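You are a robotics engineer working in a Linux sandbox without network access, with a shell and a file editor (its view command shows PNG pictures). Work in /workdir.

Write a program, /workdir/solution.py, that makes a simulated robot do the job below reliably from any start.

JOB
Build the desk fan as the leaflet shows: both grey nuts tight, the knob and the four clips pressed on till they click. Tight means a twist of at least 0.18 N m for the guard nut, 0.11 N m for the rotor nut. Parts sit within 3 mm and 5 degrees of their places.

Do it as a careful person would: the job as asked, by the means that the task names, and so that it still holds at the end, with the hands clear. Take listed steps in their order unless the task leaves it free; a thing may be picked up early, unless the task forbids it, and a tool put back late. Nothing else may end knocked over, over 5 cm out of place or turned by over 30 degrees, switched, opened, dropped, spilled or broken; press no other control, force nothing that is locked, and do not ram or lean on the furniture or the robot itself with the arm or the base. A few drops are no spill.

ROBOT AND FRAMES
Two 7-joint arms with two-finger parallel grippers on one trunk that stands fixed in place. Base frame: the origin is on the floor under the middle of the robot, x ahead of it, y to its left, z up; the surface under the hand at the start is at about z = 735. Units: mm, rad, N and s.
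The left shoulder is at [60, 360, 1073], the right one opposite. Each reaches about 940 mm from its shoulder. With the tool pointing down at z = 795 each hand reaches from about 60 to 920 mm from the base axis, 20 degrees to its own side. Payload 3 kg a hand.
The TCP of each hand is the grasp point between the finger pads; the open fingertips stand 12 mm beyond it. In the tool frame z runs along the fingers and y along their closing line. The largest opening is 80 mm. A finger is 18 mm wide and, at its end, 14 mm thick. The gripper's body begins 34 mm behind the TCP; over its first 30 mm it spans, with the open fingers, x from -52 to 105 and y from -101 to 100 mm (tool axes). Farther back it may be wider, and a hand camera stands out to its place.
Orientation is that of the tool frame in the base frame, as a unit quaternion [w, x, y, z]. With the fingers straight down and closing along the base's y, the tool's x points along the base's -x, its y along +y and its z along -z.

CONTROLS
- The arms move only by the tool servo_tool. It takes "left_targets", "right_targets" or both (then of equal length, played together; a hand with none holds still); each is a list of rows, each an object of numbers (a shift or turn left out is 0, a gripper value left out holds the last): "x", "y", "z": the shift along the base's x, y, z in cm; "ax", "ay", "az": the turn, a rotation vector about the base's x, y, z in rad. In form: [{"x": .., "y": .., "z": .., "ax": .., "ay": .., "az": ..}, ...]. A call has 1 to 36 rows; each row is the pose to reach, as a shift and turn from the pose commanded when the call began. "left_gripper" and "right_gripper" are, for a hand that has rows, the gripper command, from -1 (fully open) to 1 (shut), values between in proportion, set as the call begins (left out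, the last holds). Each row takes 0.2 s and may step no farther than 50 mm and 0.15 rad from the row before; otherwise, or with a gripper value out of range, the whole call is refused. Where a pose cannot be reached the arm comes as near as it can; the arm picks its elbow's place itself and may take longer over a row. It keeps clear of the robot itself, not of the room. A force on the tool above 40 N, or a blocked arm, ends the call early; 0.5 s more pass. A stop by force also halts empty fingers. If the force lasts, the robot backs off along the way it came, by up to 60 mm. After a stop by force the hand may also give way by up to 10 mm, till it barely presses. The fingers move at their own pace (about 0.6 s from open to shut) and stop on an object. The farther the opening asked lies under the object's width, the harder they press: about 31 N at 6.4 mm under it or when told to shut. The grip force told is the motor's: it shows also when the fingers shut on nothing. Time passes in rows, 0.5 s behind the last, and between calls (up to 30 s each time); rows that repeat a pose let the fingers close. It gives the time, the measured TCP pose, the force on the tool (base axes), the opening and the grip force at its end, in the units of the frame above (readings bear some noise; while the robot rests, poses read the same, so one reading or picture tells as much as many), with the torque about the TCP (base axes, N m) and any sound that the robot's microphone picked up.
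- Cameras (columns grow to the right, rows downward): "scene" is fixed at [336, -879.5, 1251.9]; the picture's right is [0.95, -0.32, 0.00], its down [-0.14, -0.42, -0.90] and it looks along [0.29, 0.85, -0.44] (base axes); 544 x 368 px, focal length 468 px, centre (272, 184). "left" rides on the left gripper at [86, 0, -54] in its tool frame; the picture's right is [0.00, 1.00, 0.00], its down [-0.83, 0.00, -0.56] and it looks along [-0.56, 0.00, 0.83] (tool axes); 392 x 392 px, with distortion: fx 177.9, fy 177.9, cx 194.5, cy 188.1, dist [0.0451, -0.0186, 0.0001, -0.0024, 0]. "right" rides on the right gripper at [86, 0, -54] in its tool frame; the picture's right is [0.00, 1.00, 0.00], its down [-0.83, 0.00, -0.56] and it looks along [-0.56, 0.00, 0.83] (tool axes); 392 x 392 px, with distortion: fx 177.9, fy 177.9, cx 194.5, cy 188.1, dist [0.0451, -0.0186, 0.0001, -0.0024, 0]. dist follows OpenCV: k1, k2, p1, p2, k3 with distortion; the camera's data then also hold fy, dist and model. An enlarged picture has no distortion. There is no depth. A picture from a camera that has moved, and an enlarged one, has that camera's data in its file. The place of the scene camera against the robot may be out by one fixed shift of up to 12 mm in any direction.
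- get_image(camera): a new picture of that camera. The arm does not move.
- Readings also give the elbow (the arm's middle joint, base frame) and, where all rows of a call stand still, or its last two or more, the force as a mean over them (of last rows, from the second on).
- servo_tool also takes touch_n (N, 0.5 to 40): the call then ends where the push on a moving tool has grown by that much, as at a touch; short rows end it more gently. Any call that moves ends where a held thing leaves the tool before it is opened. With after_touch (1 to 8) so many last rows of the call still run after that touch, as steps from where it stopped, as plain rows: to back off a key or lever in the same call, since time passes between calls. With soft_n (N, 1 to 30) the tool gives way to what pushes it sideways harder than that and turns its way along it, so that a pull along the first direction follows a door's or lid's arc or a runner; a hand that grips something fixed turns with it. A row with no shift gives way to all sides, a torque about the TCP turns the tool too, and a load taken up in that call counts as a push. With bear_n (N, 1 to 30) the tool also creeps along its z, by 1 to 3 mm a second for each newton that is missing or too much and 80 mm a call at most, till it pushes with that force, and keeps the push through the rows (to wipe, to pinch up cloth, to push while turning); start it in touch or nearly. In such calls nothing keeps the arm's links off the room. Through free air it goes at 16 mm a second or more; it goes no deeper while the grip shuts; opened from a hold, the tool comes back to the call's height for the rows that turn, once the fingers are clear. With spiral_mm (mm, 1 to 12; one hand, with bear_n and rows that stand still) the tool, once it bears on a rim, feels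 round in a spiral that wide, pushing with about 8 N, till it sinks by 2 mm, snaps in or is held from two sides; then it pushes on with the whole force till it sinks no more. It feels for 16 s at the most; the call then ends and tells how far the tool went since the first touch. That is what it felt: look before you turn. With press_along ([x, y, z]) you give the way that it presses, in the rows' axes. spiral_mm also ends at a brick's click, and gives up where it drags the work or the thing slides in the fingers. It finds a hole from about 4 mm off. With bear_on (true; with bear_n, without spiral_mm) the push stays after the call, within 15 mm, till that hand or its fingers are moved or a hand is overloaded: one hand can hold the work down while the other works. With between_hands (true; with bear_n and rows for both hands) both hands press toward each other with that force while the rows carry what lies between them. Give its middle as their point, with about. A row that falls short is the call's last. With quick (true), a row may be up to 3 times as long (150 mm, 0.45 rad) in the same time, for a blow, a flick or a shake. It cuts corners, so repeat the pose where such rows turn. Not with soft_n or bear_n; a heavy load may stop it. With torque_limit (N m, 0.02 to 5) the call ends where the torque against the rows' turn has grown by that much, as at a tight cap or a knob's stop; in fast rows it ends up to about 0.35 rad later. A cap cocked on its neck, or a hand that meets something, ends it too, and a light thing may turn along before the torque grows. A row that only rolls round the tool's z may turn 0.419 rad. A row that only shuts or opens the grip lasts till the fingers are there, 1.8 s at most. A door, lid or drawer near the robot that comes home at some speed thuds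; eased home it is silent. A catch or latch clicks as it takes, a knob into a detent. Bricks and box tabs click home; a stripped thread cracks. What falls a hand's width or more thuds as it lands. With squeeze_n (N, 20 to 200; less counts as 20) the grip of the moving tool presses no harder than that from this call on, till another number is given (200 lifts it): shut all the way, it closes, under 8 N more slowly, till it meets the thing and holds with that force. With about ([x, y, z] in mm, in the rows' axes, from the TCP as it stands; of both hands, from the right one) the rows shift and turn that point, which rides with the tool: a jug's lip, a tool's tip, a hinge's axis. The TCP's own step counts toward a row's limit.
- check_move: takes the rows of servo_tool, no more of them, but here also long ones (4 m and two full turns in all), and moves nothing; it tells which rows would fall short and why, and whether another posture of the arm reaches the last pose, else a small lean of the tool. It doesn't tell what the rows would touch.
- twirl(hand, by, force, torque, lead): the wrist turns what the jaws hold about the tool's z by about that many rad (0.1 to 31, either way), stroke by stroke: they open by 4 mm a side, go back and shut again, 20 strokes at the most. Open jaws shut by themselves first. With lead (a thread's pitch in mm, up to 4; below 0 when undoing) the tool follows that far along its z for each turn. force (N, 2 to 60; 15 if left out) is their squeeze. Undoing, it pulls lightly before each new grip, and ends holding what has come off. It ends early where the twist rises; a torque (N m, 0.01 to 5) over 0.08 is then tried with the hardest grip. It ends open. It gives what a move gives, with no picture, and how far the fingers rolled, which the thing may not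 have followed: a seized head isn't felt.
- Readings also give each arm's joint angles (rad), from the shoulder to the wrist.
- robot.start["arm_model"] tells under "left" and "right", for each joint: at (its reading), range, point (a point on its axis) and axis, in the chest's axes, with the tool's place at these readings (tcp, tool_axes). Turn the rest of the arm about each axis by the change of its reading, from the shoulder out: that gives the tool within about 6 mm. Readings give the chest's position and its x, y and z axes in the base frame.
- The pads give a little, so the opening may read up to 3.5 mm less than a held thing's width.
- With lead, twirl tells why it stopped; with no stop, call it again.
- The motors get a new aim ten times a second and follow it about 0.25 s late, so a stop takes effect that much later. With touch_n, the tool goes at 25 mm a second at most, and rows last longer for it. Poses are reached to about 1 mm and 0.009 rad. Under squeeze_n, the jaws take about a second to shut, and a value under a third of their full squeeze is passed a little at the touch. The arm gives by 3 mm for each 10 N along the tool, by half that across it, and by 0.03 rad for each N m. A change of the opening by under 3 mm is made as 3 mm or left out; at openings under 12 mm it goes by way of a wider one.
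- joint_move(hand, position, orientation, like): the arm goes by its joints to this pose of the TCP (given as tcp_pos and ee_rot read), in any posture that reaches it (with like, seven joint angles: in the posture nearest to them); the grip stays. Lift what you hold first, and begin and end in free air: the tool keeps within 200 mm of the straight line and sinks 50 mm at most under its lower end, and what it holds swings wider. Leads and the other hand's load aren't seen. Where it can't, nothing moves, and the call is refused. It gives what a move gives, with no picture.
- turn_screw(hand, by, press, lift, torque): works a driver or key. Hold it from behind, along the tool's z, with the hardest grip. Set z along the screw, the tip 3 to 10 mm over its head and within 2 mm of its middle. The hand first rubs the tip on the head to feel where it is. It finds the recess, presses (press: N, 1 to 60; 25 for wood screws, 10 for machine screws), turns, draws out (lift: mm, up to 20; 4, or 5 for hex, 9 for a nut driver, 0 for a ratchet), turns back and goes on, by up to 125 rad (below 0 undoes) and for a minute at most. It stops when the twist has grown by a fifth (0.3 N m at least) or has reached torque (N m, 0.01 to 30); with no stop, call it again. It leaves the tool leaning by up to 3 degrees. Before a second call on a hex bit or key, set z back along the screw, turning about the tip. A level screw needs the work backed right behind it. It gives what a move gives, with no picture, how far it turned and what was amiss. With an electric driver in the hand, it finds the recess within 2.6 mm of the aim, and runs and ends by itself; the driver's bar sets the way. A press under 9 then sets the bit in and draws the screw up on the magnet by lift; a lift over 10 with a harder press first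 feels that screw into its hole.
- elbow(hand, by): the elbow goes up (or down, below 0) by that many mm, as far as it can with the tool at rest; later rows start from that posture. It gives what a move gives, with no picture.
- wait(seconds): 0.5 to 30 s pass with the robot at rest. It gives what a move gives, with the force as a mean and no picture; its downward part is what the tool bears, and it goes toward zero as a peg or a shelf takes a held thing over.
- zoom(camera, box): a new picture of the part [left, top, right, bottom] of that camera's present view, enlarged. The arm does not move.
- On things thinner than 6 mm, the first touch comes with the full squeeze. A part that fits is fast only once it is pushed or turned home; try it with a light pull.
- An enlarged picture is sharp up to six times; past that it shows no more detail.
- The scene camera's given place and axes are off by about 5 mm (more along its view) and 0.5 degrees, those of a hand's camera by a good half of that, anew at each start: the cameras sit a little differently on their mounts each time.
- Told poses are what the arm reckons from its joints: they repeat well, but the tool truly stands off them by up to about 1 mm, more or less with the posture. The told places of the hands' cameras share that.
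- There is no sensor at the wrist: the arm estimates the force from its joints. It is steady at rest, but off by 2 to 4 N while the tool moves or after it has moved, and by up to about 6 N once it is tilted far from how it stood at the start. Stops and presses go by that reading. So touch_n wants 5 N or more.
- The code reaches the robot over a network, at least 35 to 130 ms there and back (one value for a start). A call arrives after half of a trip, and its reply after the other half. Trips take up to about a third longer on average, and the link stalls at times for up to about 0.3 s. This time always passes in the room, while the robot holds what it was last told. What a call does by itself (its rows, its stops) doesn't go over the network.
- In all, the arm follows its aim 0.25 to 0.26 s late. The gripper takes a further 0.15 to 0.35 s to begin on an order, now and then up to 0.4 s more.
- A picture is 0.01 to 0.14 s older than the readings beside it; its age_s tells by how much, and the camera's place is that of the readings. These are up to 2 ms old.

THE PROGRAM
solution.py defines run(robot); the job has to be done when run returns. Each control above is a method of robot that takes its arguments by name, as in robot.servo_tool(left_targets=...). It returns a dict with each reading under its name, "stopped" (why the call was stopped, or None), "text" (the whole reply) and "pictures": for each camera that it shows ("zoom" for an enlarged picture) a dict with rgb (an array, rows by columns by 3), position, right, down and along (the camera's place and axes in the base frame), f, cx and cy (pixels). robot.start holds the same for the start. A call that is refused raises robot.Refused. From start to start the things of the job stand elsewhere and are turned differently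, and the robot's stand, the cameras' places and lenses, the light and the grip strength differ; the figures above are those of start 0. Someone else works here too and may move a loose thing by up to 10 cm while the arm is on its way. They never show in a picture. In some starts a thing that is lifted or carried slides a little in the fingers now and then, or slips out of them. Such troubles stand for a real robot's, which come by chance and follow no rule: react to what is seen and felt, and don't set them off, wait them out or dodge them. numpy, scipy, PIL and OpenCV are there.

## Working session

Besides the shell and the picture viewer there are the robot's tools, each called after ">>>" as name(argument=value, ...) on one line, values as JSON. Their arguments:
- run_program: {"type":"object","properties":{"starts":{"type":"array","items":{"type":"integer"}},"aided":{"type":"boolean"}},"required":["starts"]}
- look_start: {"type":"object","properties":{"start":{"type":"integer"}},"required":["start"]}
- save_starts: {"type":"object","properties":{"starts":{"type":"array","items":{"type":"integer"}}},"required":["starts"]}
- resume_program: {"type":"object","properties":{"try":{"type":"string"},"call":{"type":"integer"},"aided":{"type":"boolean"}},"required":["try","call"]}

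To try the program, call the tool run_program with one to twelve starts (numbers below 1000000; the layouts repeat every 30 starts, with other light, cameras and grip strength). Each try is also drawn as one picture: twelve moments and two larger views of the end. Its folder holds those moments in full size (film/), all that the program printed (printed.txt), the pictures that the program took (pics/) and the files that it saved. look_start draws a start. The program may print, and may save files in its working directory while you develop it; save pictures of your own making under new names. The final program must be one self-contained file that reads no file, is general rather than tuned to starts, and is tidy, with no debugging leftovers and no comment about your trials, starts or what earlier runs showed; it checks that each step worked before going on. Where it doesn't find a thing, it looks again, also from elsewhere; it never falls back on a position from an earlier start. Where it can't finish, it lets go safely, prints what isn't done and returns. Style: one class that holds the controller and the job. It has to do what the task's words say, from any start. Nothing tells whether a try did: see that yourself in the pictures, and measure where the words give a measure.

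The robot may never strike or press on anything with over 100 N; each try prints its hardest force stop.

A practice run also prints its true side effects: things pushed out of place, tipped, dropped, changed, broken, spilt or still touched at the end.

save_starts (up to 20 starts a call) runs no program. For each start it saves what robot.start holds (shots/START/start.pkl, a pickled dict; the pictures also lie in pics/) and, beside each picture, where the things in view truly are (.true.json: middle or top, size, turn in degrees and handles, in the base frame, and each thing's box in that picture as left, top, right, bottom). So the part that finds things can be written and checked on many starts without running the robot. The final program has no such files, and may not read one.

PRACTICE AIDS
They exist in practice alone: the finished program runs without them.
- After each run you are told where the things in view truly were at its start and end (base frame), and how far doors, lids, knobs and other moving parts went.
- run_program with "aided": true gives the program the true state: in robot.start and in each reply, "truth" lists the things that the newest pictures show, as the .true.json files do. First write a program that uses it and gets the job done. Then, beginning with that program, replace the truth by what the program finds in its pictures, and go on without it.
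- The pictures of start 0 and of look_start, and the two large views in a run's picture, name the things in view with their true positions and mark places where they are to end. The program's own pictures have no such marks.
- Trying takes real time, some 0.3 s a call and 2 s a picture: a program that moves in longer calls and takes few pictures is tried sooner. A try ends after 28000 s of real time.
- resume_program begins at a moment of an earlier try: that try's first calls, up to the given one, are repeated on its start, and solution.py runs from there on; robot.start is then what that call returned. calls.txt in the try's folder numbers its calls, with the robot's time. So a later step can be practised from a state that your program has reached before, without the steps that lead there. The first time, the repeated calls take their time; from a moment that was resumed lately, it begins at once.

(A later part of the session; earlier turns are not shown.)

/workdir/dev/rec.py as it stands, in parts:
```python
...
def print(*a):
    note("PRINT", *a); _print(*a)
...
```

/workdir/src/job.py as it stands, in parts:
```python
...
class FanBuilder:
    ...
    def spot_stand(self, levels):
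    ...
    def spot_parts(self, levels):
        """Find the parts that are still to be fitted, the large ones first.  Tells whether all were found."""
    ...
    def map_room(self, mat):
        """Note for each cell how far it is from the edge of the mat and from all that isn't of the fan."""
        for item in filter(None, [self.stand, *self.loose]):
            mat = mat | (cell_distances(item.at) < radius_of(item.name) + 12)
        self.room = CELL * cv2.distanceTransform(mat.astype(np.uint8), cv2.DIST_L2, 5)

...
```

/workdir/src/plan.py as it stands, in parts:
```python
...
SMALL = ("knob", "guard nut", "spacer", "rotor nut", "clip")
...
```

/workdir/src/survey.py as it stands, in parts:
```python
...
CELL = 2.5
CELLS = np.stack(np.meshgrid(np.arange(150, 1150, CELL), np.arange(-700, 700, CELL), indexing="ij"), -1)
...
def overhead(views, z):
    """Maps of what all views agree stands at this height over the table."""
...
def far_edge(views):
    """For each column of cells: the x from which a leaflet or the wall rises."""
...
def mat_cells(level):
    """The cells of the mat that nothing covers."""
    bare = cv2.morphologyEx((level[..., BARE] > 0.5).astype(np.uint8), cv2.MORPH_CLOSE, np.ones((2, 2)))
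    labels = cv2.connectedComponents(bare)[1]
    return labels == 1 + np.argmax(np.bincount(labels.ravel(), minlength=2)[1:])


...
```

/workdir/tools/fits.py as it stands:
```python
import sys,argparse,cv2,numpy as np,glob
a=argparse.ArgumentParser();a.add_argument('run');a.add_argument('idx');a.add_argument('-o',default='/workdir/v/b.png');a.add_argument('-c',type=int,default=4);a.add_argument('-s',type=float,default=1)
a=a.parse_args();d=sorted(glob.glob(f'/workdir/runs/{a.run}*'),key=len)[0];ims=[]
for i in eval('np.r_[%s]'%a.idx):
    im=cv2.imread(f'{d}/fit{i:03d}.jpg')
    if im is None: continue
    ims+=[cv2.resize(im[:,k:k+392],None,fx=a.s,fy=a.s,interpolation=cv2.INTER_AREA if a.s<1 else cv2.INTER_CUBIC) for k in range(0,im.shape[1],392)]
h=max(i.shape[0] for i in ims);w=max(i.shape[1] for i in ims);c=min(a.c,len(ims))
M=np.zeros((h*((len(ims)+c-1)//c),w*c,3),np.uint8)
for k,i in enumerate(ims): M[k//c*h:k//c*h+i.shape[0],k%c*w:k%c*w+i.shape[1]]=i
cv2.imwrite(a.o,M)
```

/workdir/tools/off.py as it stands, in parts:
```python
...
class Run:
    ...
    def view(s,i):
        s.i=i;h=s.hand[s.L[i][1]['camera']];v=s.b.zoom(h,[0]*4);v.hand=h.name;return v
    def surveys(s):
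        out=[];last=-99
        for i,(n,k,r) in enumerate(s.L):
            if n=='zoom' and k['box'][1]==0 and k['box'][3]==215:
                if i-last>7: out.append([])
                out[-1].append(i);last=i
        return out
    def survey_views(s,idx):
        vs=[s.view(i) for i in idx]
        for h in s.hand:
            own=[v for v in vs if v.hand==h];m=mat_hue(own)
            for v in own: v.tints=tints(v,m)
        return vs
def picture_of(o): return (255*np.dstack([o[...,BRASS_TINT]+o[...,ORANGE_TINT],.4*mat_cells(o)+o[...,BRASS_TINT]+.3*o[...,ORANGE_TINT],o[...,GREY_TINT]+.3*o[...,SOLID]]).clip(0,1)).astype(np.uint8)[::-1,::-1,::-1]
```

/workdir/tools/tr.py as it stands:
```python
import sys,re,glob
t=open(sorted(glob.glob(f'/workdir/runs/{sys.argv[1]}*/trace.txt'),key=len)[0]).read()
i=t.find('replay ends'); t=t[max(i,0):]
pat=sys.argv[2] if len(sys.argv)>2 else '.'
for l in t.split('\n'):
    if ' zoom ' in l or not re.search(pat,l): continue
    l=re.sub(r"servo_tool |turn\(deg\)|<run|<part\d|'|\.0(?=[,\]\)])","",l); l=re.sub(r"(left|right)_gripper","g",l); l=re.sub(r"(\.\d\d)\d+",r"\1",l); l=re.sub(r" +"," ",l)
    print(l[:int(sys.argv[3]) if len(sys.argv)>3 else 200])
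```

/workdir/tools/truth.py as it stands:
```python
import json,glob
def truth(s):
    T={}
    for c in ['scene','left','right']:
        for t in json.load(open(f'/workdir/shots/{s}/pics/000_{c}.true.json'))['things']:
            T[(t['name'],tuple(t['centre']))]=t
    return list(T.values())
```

```bash
cd /workdir && cat > tools/ex.sh <<'E'
#!/bin/sh
python tools/tr.py $1 "EXP|SEEN|PRINT|TRUE|SURVEY|set_down|release|elbow|reach" 150 | grep -v "travel<set_down" | sed -E 's/ F \[[^]]*\] M \[[^]]*\]//; s/<(once|build|<module>|force|right)//g' | cut -c1-${2:-130}
E
chmod +x tools/ex.sh; tools/ex.sh 034_start7 | head -120
```

```text
SURVEY [(stand, 657, -5), (bowl, 542, 200), (dome, 522, -262), (rotor, 770, 302), (guard nut, 715, -185), (knob, 567, -115), (spac
==== EXP far
PRINT trouble far no way to grip the clip
==== EXP force rotor nut
 SEEN rotor nut topples 2 -> 2 yaw 0.00 support 0.64
 SEEN rotor nut topples 2 -> 2 yaw 0.00 support 0.69
 SEEN rotor nut topples 2 -> 2 yaw 0.00 support 0.60
c44 t=66.8 r n=8 {touch_n: 7} set_down<tip_up | [426.7, -44.9, 758.3] w 26.9 39.0 | STOP stopped in r
c45 t=68.4 r n=4 {g: -0.12} release<set_down<tip_up | [426.7, -44.9, 758.3] w 45.0 0.0 | 
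c46 t=69.6 r n=3 lift<release<set_down | [427, -44.7, 808.7] w 45.0 0.1 | 
==== EXP force clip
 TRUE rotor nut [420 -51 749] yaw 11 tilt 90
 SEEN clip topples 2 -> 2 yaw -0.00 support 1.00
 TRUE guard clip [ 614 -106 744] yaw 131 tilt 0
 SEEN clip topples 2 -> 2 yaw -0.00 support 0.00
PRINT trouble force clip the clip isnt where it was
==== EXP force knob
 SEEN knob topples 2 -> 2 yaw 0.00 support 0.92
 SEEN knob topples 2 -> 2 yaw 0.00 support 0.95
 SEEN knob topples 2 -> 2 yaw 0.00 support 0.91
c62 t=102.5 l n=8 {touch_n: 7} set_down<tip_up | [355.7, 65.1, 757.3] w 26.6 38.9 | STOP stopped in row 8
c63 t=104.3 l n=4 {g: -0.12} release<set_down<tip_up | [355.8, 65.1, 757.3] w 44.5 0.0 | 
c64 t=105.5 l n=3 lift<release<set_down | [355.6, 65.2, 808.1] w 44.5 0.0 | 
==== EXP force spacer
 TRUE speed knob [348 68 749] yaw 67 tilt 90
 SEEN spacer topples 2 -> 2 yaw 0.00 support 1.00
 SEEN spacer topples 2 -> 2 yaw 0.00 support 1.00
 SEEN spacer topples 2 -> 2 yaw 0.00 support 0.80
c73 t=122.1 l n=8 {touch_n: 7} set_down<shift_aside<tip_up | [762.9, 127.8, 752.6] w 16.6 39.5 | 
c74 t=124.3 l n=4 {g: 0.12} release<set_down<shift_aside | [763, 127.8, 752.6] w 34.6 0.0 | 
c75 t=125.5 l n=3 lift<release<set_down | [762.3, 127, 799.8] w 34.6 0.1 | 
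 TRUE shaft spacer [764 128 739] yaw -145 tilt 0
 SEEN spacer topples 2 -> 2 yaw -0.39 support 1.00
 SEEN spacer topples 2 -> 2 yaw -0.39 support 1.00
 SEEN spacer topples 2 -> 2 yaw -0.39 support 1.00
c84 t=142.2 l n=8 {touch_n: 7} set_down<tip_up | [338.5, 296.5, 754.7] w 16.4 39.2 | STOP stopped in row 7 
c85 t=144.0 l n=4 {g: 0.12} release<set_down<tip_up | [338.7, 296.5, 754.7] w 35.4 0.0 | 
c86 t=145.2 l n=3 lift<release<set_down | [338.3, 296.1, 804.9] w 35.4 0.0 | 
==== EXP snap
 TRUE shaft spacer [337 302 744] yaw -155 tilt 90
c100 t=163.6 elbow r n=0 {by: 200} raise_elbow<travel<survey_views | [399.9, -200.4, 1060.1] w 80.0 0.0 | rig
SURVEY [(stand, 657, -5), (bowl, 542, 200), (dome, 520, -262), (rotor, 770, 305), (guard nut, 715, -185), (knob, 350, 67), (spacer
==== EXP right spacer
 SEEN spacer topples 1 -> 1 yaw -1.14 support 0.73
 SEEN spacer topples 1 -> 1 yaw -1.14 support 0.97
 SEEN spacer topples 1 -> 1 yaw -1.13 support 0.85
c116 t=197.7 r n=8 {touch_n: 7} set_down<tip_up<take | [380.8, -135, 750.7] w 16.6 38.9 | STOP stopped in row
c117 t=199.5 r n=4 {g: 0.12} release<set_down<tip_up | [380.8, -135, 750.7] w 34.6 0.0 | 
c118 t=200.7 r n=3 lift<release<set_down | [380.9, -134.7, 800.1] w 34.6 0.0 | 
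c119 t=203.3 elbow r n=0 {by: 200} raise_elbow<travel<find | [380.9, -134.6, 800.3] w 34.6 0.1 | right hand
 TRUE shaft spacer [ 383 -134 739] yaw -177 tilt 0
c122 t=210.0 elbow r n=0 {by: 200} raise_elbow<travel<find | [428.4, -91.8, 811.2] w 34.6 0.0 | right hand o
 TRUE shaft spacer [ 383 -134 765] yaw -177 tilt 0 rel [-0.21 -0.03 9.38]
c131 t=224.2 r n=8 {touch_n: 7} set_down | [782.3, -321.4, 749.2] w 16.7 39.1 | 
c132 t=225.7 r n=4 {g: 0.12} release<set_down | [782.7, -320.7, 748.7] w 34.5 0.1 | 
c133 t=226.9 r n=3 lift<release<set_down | [781.5, -321, 797.2] w 34.6 0.1 | 
==== EXP force rotor nut
 TRUE shaft spacer [ 783 -323 739] yaw -99 tilt 0
 SEEN rotor nut topples 1 -> 1 yaw 1.96 support 0.47
PRINT trouble force rotor nut the rotor nut isnt where it was
==== EXP force clip
 SEEN clip topples 2 -> 0 yaw -0.00 support 0.00
PRINT trouble force clip the clip isnt where it was
==== EXP force knob
 SEEN knob topples 1 -> 1 yaw -0.39 support 0.92
 SEEN knob topples 1 -> 1 yaw -0.39 support 0.97
 SEEN knob topples 1 -> 1 yaw -0.39 support 0.95
c150 t=260.2 r n=8 {touch_n: 7} set_down<shift_aside<tip_up | [478.3, -493.3, 757.8] w 26.6 38.7 | STOP stop
c151 t=262.0 r n=4 {g: -0.12} release<set_down<shift_aside | [478.3, -493.4, 757.8] w 44.5 0.0 | 
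c152 t=263.2 r n=3 lift<release<set_down | [478.2, -493.3, 807.5] w 44.5 0.0 | 
 TRUE speed knob [ 469 -492 749] yaw 12 tilt 90
 SEEN knob topples 1 -> 1 yaw -1.36 support 0.95
 SEEN knob topples 1 -> 1 yaw -1.37 support 0.97
 SEEN knob topples 1 -> 1 yaw -1.36 support 0.88
c161 t=277.1 r n=8 {touch_n: 7} set_down<shift_aside<tip_up | [478.6, -492.7, 758.1] w 26.6 38.7 | 
c162 t=279.1 r n=4 {g: -0.12} release<set_down<shift_aside | [477.5, -492.2, 755.9] w 44.5 0.0 | 
c163 t=280.3 r n=3 lift<release<set_down | [477.6, -492.4, 805.9] w 44.5 0.1 | 
 TRUE speed knob [ 482 -489 749] yaw 11 tilt 90
 SEEN knob topples 1 -> 1 yaw -1.38 support 0.94
 SEEN knob topples 1 -> 1 yaw -1.39 support 0.95
 SEEN knob topples 1 -> 1 yaw -1.38 support 0.90
c172 t=294.4 r n=8 {touch_n: 7} set_down<shift_aside<tip_up | [477.9, -492.7, 757.8] w 26.9 39.2 | STOP sto
c173 t=296.2 r n=4 {g: -0.12} release<set_down<shift_aside | [477.9, -492.7, 757.8] w 44.9 0.0 | 
c174 t=297.4 r n=3 lift<release<set_down | [477.7, -492.8, 807.3] w 44.9 0.1 | 
==== EXP snap
 TRUE speed knob [ 473 -492 749] yaw 11 tilt 90
SURVEY [(stand, 657, -5), (bowl, 542, 200), (dome, 522, -262), (rotor, 770, 305), (guard nut, 715, -185), (knob, 475, -497), (spac
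==== EXP right rotor nut
 SEEN rotor nut topples 1 -> 1 yaw 1.98 support 0.45
PRINT trouble right rotor nut the rotor nut isnt where it was
==== EXP right clip
 SEEN clip topples 2 -> 0 yaw -0.00 support 0.00
PRINT trouble right clip the clip isnt where it was
==== EXP right knob
 SEEN knob topples 1 -> 1 yaw -1.38 support 0.94
 SEEN knob topples 1 -> 1 yaw -1.38 support 0.92
 SEEN knob topples 1 -> 1 yaw -1.38 support 0.91
c211 t=359.4 r n=8 {touch_n: 7} set_down<shift_aside<tip_up | [485.6, -495.7, 757.3] w 26.8 38.6 | STOP sto
c212 t=361.0 r n=4 {g: -0.12} release<set_down<shift_aside | [485.7, -495.8, 757.3] w 44.8 0.1 | 
c213 t=362.2 r n=3 lift<release<set_down | [485.5, -495.6, 807.5] w 44.8 0.1 | 
 TRUE speed knob [ 485 -494 749] yaw 11 tilt 90
 SEEN knob topples 1 -> 1 yaw -1.37 support 0.97
 SEEN knob topples 1 -> 1 yaw -1.37 support 0.92
 SEEN knob topples 1 -> 1 yaw -1.37 support 0.91
c222 t=376.1 r n=8 {touch_n: 7} set_down<shift_aside<tip_up | [485.8, -495.6, 757.5] w 26.8 39.1 | 
c223 t=378.3 r n=4 {g: -0.12} release<set_down<shift_aside | [485.8, -495.5, 757.5] w 44.8 0.0 | 
c224 t=379.5 r n=3 lift<release<set_down | [485.7, -495, 805] w 44.8 0.1 | 
 TRUE speed knob [ 485 -492 749] yaw 11 tilt 90
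 SEEN knob topples 1 -> 1 yaw -1.37 support 0.95
 SEEN knob topples 1 -> 1 yaw -1.37 support 0.91
 SEEN knob topples 1 -> 1 yaw -1.37 support 0.88
c233 t=393.4 r n=8 {touch_n: 7} set_down<shift_aside<tip_up | [485.5, -494.8, 757.8] w 26.8 38.9 | 
c234 t=395.6 r n=4 {g: -0.12} release<set_down<shift_aside | [485.4, -494.8, 757.9] w 44.8 0.1 | 
c235 t=396.8 r n=3 lift<release<set_down | [485.6, -495, 806.3] w 44.8 0.1 | 
 SEEN knob topples 1 -> 1 yaw -1.37 support 0.95
 SEEN knob topples 1 -> 1 yaw -1.37 support 0.91
 SEEN knob topples 1 -> 1 yaw -1.37 support 0.90
c244 t=410.9 r n=8 {touch_n: 7} set_down<shift_aside<tip_up | [486.4, -495.8, 757.3] w 26.8 38.8 | STOP stoppe
c245 t=412.7 r n=4 {g: -0.12} release<set_down<shift_aside | [486.4, -495.8, 757.3] w 44.8 0.0 | 
c246 t=413.9 r n=3 lift<release<set_down | [486.4, -495.6, 807.6] w 44.8 0.0 | 
```

```bash
cd /workdir && grep -h " elbow " runs/034_start7/trace.txt | cut -c60-520 | head -3; python tools/tr.py 034_start18 "." 420 | grep -B12 -m1 "out of reach" | grep -v fit | cut -c1-420 | tail -9;  python tools/tr.py 034_start18 "." 200 | grep -B7 -m1 "met something" | cut -c1-200; grep -E "fit[0-9]+ .*measure.*" runs/034_start7/trace.txt | cut -c1-9 | tr -d '\n' | wc -c; grep -n -B3 "SEEN rotor nut" runs/034_start7/trace.txt | grep -o "fit[0-9]*" | tr '\n' ' '
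```

```text
vey_views | [399.9, -200.4, 1060.1] F [0.1, 0.3, -0.7] M [-0.22, 0.13, 0.04] w 80.0 0.0  | right hand out of reach, approached as far as the arm can: row 1
_down | [339.1, 295.7, 776.1] F [0.0, -0.9, 1.7] M [0.12, 0.03, 0.1] w 16.6 39.1  | right hand out of reach, approached as far as the arm can: row 1
d | [380.9, -134.6, 800.3] F [-2.8, -1.5, 1.1] M [-0.13, -0.26, 0.27] w 34.6 0.1  | right hand out of reach, approached as far as the arm can: row 1
 TRUE rotor nut [ 431 -343 749] yaw -56 tilt 90
 SEEN clip topples 2 -> 2 yaw -0.20 support 1.00
c61 t=99.8 r n=7 travel<find<grip | [436.5, -153.5, 790.2] F [-0.4, 1.3, 0.1] M [-0.15, 0.03, -0.03] w 33.2 0.0 | 
 SEEN clip topples 2 -> 2 yaw -0.20 support 0.91
 SEEN clip topples 2 -> 2 yaw -0.20 support 0.98
c63 t=102.6 r n=10 {touch_n: 12} grip<tip_up<force | [436.1, -153.5, 751.2] F [-0.8, 0.7, 1.6] M [-0.04, -0.06, -0.08] w 33.2 0.0 | 
c64 t=104.9 r n=6 {g: 1.0} grip<tip_up<force | [436.1, -153.5, 751.3] F [-0.7, 0.4, 1.7] M [-0.03, -0.06, -0.07] w 15.1 29.1 | 
c65 t=106.1 r n=3 lift<grip<tip_up | [436.1, -153.7, 775.9] F [0.3, 1.8, 0] M [-0.16, 0.2, 0.09] w 15.1 29.6 | 
c66 t=109.3 elbow r n=0 {by: 200} raise_elbow<travel<set_down | [436.4, -153.2, 775.8] F [0.1, 0.9, 1.2] M [-0.18, 0.19, 0.16] w 15.1 28.7 | right hand out of reach, approached as far as the arm can: row 1
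 SEEN spacer topples 1 -> 1 yaw -1.37 support 0.97
c118 t=215.6 r n=7 travel<find<grip | [534.6, -424.1, 790.9] F [1.2, 1.5, 0.7] M [-0.11, 0.29, 0.07] w 34.8 0.2 | 
 fit025 measure<find at [ 533.5 -417.71 735.23] moved [0.06 0.39 0.23] [0. 0. 0.59] support 0.97
 SEEN spacer topples 1 -> 1 yaw -1.36 support 0.97
 fit026 measure<find at [ 533.53 -418.18 735.49] moved [ 0.09 -0.08 0.49] [0. 0. 0.47] support 0.96
 SEEN spacer topples 1 -> 1 yaw -1.36 support 0.96
c120 t=217.9 r n=11 {touch_n: 12} grip<tip_up<take | [535, -423.8, 767.7] F [-0.1, 1.4, 1.5] M [-0.12, 0.17, 0.08] w 34.8 0.0 | STOP stopped in row 8 (right hand): touch | 
PRINT trouble right spacer the fingers met something beside the spacer
756
fit002 fit003 fit004 fit005 fit006 fit032 fit033 fit048 fit049 Traceback (most recent call last):
  File "/workdir/tools/tr.py", line 8, in <module>
    print(l[:int(sys.argv[3]) if len(sys.argv)>3 else 200])
    ~~~~~^^^^^^^^^^^^^^^^^^^^^^^^^^^^^^^^^^^^^^^^^^^^^^^^^^
BrokenPipeError: [Errno 32] Broken pipe
```

```bash
cd /workdir && python tools/tr.py 034_start18 "." 520 | grep -A9 "met something" | grep -v fit | cut -c1-520 | tail -7; python - <<'E'
exec(open('/workdir/tools/off.py').read())
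r=Run('034_start18')
for i in (65,66,67,68,118,120,121,122,123,124,125):
    n,k,x=r.L[i]
    if 'right_elbow' in x: print(i,n,x['right_joint angles'],x['right_elbow'],x['right_tcp_pos'])
E
python tools/fits.py 034_start7 2,3,5,32,33,7,8,9 -c 5 -s .7
```

```text
PRINT trouble right spacer the fingers met something beside the spacer
c121 t=219.8 r n=4 {g: -0.27} let_go<once<<module> | [535.4, -424.2, 768.8] F [0.2, 1.8, 2.6] M [-0.3, 0.2, 0.08] w 50.8 0.0 | 
c122 t=221.2 r n=4 lift<let_go<once | [535.1, -424, 807.8] F [0.4, 0.8, 0.6] M [0, 0.12, 0.09] w 50.8 0.1 | 
==== EXP force rotor nut
c123 t=224.6 r n=13 {g: -0.12} travel<find<grip | [480.3, -308.2, 810.5] F [-0.7, 1.5, 2] M [-0.01, 0.07, 0.02] w 44.8 0.1 | 
 SEEN rotor nut topples 1 -> 1 yaw 0.59 support 0.78
c125 t=227.1 r n=7 travel<find<grip | [425.2, -346.4, 801] F [-0.9, 1, 1.5] M [-0.1, 0.04, 0.09] w 44.8 0.1 | 
65 servo_tool [-0.419, 0.548, 0.642, 2.684, -0.429, -0.141, -0.819] [282.0, -405.1, 1308.1] [436.1, -153.7, 775.9]
66 elbow [0.038, 0.414, 0.517, 2.512, 1.532, 0.106, -2.396] [251.0, -312.0, 1333.8] [436.4, -153.2, 775.8]
67 servo_tool [1.457, 0.658, -0.682, 2.297, -0.049, 0.99, -0.588] [139.0, -123.1, 1284.0] [393.0, -161.6, 771.6]
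68 servo_tool [1.447, 0.712, -0.661, 2.278, -0.014, 0.962, -0.599] [142.0, -112.9, 1269.9] [393.2, -160.3, 753.7]
118 servo_tool [-0.88, 0.518, 0.623, 2.337, 0.108, 0.567, -2.162] [234.2, -495.1, 1314.0] [534.6, -424.1, 790.9]
120 servo_tool [-0.836, 0.576, 0.576, 2.323, 0.065, 0.513, -2.147] [248.0, -500.1, 1300.0] [535.0, -423.8, 767.7]
121 servo_tool [-0.843, 0.578, 0.583, 2.318, 0.07, 0.527, -2.152] [246.8, -502.0, 1300.0] [535.4, -424.2, 768.8]
122 servo_tool [-0.904, 0.478, 0.651, 2.339, 0.124, 0.611, -2.169] [225.0, -488.8, 1323.0] [535.1, -424.0, 807.8]
123 servo_tool [-0.089, 0.225, 0.183, 2.639, -0.134, 0.284, -0.372] [209.9, -358.0, 1363.1] [480.3, -308.2, 810.5]
125 servo_tool [-0.942, 0.389, 0.787, 2.95, -0.049, -0.365, -0.777] [208.8, -465.9, 1343.0] [425.2, -346.4, 801.0]
```

View /workdir/v/b.png

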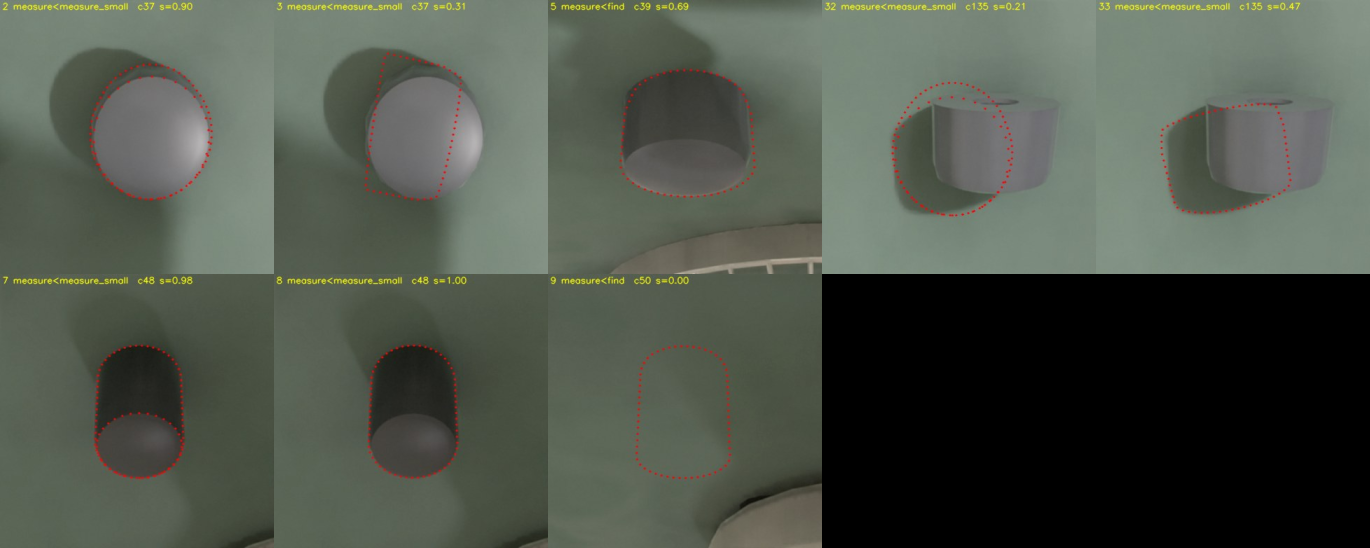

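```bash
cd /workdir && grep -E "^c1(27|28|29|3[0-9]) t=" runs/034_start18/trace.txt | cut -c1-40,90-560 | head -4; python - <<'E'
exec(open('/workdir/tools/off.py').read())
r=Run('034_start18')
for i in range(126,135):
    n,k,x=r.L[i]
    if 'right_elbow' in x: print(i,n,x['right_joint angles'],x['right_elbow'],x['right_tcp_pos'])
E
cat > dev/far0.py <<'E'
exec(open('/workdir/tools/off.py').read())
ims=[]
for run in sys.argv[1:]:
    r=Run(run);b=r.b;S=r.surveys();vs=r.survey_views(S[0][:12]);lv=functools.lru_cache(None)(lambda z:overhead(vs,z))
    b.edge=far_edge(vs);b.spot_stand(lv);b.spot_parts(lv);b.map_room(mat_cells(lv(6)))
    pickle.dump((b.edge,b.stand,b.loose,b.room),open(f'/workdir/dev/lay{r.layout}.pkl','wb'))
    im=picture_of(lv(6))[::-1,::-1].copy()
    for j,e in enumerate(b.edge): im[min(399,int((e-150)/CELL)),j]=(0,0,255)
    ims.append(im[::-1,::-1][:220,60:500])
    far=max((i for i in b.loose if i.name in SMALL), key=lambda i: math.hypot(i.at[0] - 60, abs(i.at[1]) - 360))
    print(run,far.name,far.at,[int(np.interp(far.at[1]+d,CELLS[0,:,1],b.edge)) for d in (-100,-50,0,30,50,100)])
cv2.imwrite('/workdir/v/a.png',np.vstack([np.hstack(ims[:2]),np.hstack(ims[2:4])]))
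E
python dev/far0.py 034_start7 034_start14 034_start18 034_start24
```

```text
c127 t=230.2 servo_tool r n=12 {'touch_n F [0.9, 1.5, 2.7] M [-0.06, 0.34, 0.11] w 44.8 0.0  | 
c128 t=232.9 servo_tool r n=6 {'right_gr755.7] F [0.8, 1.5, 2.7] M [-0.06, 0.35, 0.11] w 27.1 28.5  | 
c129 t=234.1 servo_tool r n=3  lift<grip] M [0.02, 0.32, 0.11] w 27.1 29.3  | 
c130 t=236.4 servo_tool r n=17  travel<s.3, 2.9] M [0.03, 0.15, -0.03] w 27.1 28.9  | right hand out of reach, approached as far as the arm can: row 6 (row 6: joint 6 at its end (1 is at the shoulder); short by 2.0 mm and 0.087 rad)
127 servo_tool [-0.773, 0.593, 0.625, 2.882, 0.065, -0.504, -0.934] [259.9, -488.0, 1298.1] [424.6, -346.9, 755.7]
128 servo_tool [-0.773, 0.593, 0.625, 2.882, 0.065, -0.504, -0.934] [259.9, -488.0, 1298.1] [424.6, -346.9, 755.7]
129 servo_tool [-0.853, 0.482, 0.707, 2.922, 0.03, -0.431, -0.869] [233.1, -476.9, 1323.9] [424.3, -347.1, 780.6]
130 servo_tool [0.304, 0.422, -0.211, 2.904, -0.026, -0.571, -0.99] [258.9, -315.9, 1328.1] [437.4, -338.4, 780.0]
131 servo_tool [0.339, 0.279, -0.239, 2.95, 0.009, -0.473, -1.028] [221.1, -323.9, 1354.9] [436.6, -338.1, 809.1]
132 servo_tool [1.506, 0.953, -0.771, 2.74, 0.668, -0.297, -2.042] [136.1, -71.9, 1208.1] [463.0, -319.8, 774.2]
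133 servo_tool [1.464, 0.997, -0.721, 2.71, 0.66, -0.323, -2.005] [145.9, -68.2, 1192.0] [462.2, -319.5, 755.7]
134 servo_tool [1.464, 0.997, -0.721, 2.71, 0.66, -0.323, -2.005] [145.9, -68.2, 1192.0] [462.2, -319.5, 755.7]
034_start7 clip [ 895.  -257.5  735. ] [1022, 1022, 972, 795, 795, 795]
034_start14 clip [845.   22.5 735. ] [885, 885, 885, 885, 885, 1020]
034_start18 clip [845. -50. 735.] [885, 885, 885, 885, 885, 885]
034_start24 clip [850.  75. 735.] [887, 887, 887, 887, 887, 1022]
```

View /workdir/v/a.png

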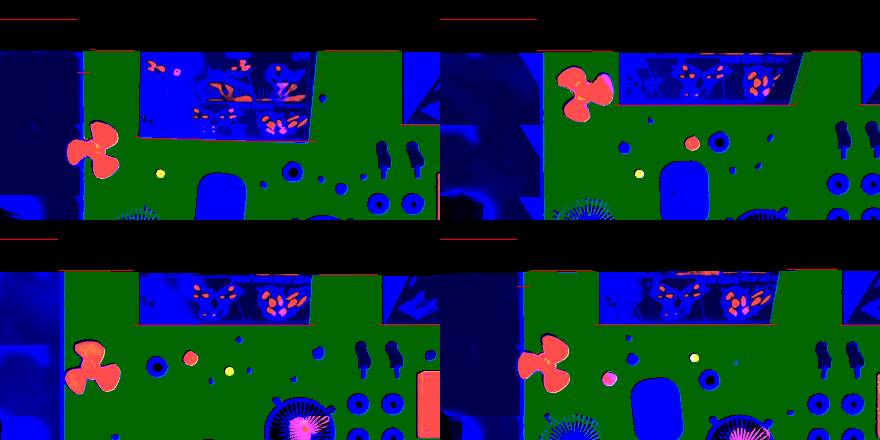

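```bash
cd /workdir && python - <<'E'
exec(open('/workdir/tools/off.py').read())
r=Run('034_start18');S=r.surveys()
vs=r.survey_views(S[1][:12]);lv=functools.lru_cache(None)(lambda z:overhead(vs,z))
im=cv2.resize(picture_of(lv(6))[130:400,250:560],None,fx=1.6,fy=1.6)
ims=[cv2.resize(r.view(i).rgb[...,::-1],(432,432)) for i in (S[1][6],119)]
cv2.imwrite('/workdir/v/a.png',np.hstack([im]+ims))
print(r.L[120][2]['text'][-700:]);print(r.L[120][1])
E
grep "SURVEY" runs/034_start*/trace.txt | sed -E "s/\('(stand|bowl|dome|rotor|guard nut)', [^)]*\), //g" | cut -c6-220
```

```text
2.601, -0.077, 0.976, -0.562]
left_elbow: [0.8, 343.9, 1394.1]
right_tcp_pos: [535.0, -423.8, 767.7]
right_ee_rot: [-0.121, 0.763, -0.618, -0.146]
right_force: [-0.1, 1.4, 1.5]
right_moment: [-0.12, 0.17, 0.08]
right_width: 34.8
right_grasp_force: 0.0
right_joint angles: [-0.836, 0.576, 0.576, 2.323, 0.065, 0.513, -2.147]
right_elbow: [248.0, -500.1, 1300.0]
right joints allow a turn about the tool's z of: [4.712, -2.269]
chest position: [0.0, 0.1, 1072.8]
chest axes: [[1.0, 0.0, 0.0001], [0.0, 1.0, -0.0002], [-0.0001, 0.0002, 1.0]]
stopped in row 8 (right hand): the force on the tool changed by as much as was asked; the commanded pose now lies on the row's line, as far along as the tool got
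{'touch_n': 12, 'right_targets': [{'x': 0.0022624284058565536, 'y': -0.00021161199272228258, 'z': -0.4471026293117575, 'ax': 2.5938955793233152e-05, 'ay': 0.00049495323154396, 'az': 0.0012746185902972643}, {'x': 0.004524856811724476, 'y': -0.00042322398545024953, 'z': -0.894205258623515, 'ax': 5.304878845595574e-05, 'ay': 0.0009899926151171873, 'az': 0.002549180781087249}, {'x': 0.006787285217581029, 'y': -0.0006348359781725322, 'z': -1.3413078879352611, 'ax': 8.13295017720118e-05, 'ay': 0.0014851175460645983, 'az': 0.0038236857509982352}, {'x': 0.009049713623437584, 'y': -0.0008464479709004991, 'z': -1.7884105172470186, 'ax': 0.0001107811001904648, 'ay': 0.00198032741989961, 'az': 0.005098132678676154}, {'x': 0.011312142029305505, 'y': -0.0010580599636227817, 'z': -2.235513146558776, 'ax': 0.0001414035878163767, 'ay': 0.0024756216321115128, 'az': 0.006372520742780611}, {'x': 0.013574570435162059, 'y': -0.0012696719563507486, 'z': -2.6826157758705333, 'ax': 0.0001731969684111081, 'ay': 0.0029709995781641105, 'az': 0.00764684912198679}, {'x': 0.015836998841018614, 'y': -0.0014812839490730312, 'z': -3.1297184051822797, 'ax': 0.00020616124539229154, 'ay': 0.003466460653496191, 'az': 0.008921116994983344}, {'x': 0.018099427246886533, 'y': -0.0016928959418009981, 'z': -3.576821034494037, 'ax': 0.000240296421833884, 'ay': 0.003962004253520399, 'az': 0.010195323540473212}, {'x': 0.020361855652743087, 'y': -0.0019045079345232808, 'z': -4.023923663805794, 'ax': 0.00027560250046587524, 'ay': 0.004457629773624016, 'az': 0.01146946793717138}, {'x': 0.020361855652743087, 'y': -0.0019045079345232808, 'z': -4.023923663805794, 'ax': 0.00027560250046587524, 'ay': 0.004457629773624016, 'az': 0.01146946793717138}, {'x': 0.020361855652743087, 'y': -0.0019045079345232808, 'z': -4.023923663805794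, 'ax': 0.00027560250046587524, 'ay': 0.004457629773624016, 'az': 0.01146946793717138}]}
034_start14/trace.txt:SURVEY [('knob', 790, -82), ('spacer', 712, 50), ('rotor nut', 777, 87), ('clip', 720, -185), ('clip', 845, 22), ('clip', 732, -247), ('clip', 800, -275)]
034_start14/trace.txt:SURVEY [('knob', 790, -82), ('spacer', 407, 7), ('rotor nut', 340, 190), ('clip', 732, -247), ('clip', 845, 22), ('clip', 800, -277), ('clip', 725, -377)]
034_start14/trace.txt:SURVEY [('knob', 790, -82), ('spacer', 502, -72), ('rotor nut', 750, 247), ('clip', 732, -247), ('clip', 845, 22), ('clip', 800, -277), ('clip', 712, -332)]
034_start18/trace.txt:SURVEY [('knob', 802, 72), ('spacer', 770, -25), ('rotor nut', 810, -247), ('clip', 747, -187), ('clip', 770, -75), ('clip', 742, 20), ('clip', 845, -50)]
034_start18/trace.txt:SURVEY [('knob', 322, 97), ('spacer', 535, -420), ('rotor nut', 430, -342), ('clip', 747, -187), ('clip', 770, -75), ('clip', 742, 20), ('clip', 390, -162)]
034_start24/trace.txt:SURVEY [('knob', 750, 125), ('spacer', 802, -87), ('rotor nut', 797, 65), ('clip', 540, 0), ('clip', 850, 75), ('clip', 662, -327), ('clip', 790, -187)]
034_start24/trace.txt:SURVEY [('knob', 367, 100), ('spacer', 480, -410), ('rotor nut', 797, 65), ('clip', 662, -327), ('clip', 467, 10), ('clip', 790, -187), ('clip', 850, 75)]
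034_start24/trace.txt:SURVEY [('knob', 502, 32), ('spacer', 750, -267), ('rotor nut', 797, 65), ('clip', 790, -187), ('clip', 850, 75), ('clip', 662, -327), ('clip', 545, -425)]
034_start7/trace.txt:SURVEY [('knob', 567, -115), ('spacer', 715, 147), ('rotor nut', 675, -302), ('clip', 697, -255), ('clip', 702, -357), ('clip', 682, -115), ('clip', 895, -257)]
034_start7/trace.txt:SURVEY [('knob', 350, 67), ('spacer', 337, 302), ('rotor nut', 420, -52), ('clip', 615, -105), ('clip', 697, -255), ('clip', 702, -357), ('clip', 895, -257)]
034_start7/trace.txt:SURVEY [('knob', 475, -497), ('spacer', 785, -322), ('rotor nut', 417, -52), ('clip', 617, -105), ('clip', 702, -357), ('clip', 697, -255), ('clip', 895, -257)]
```

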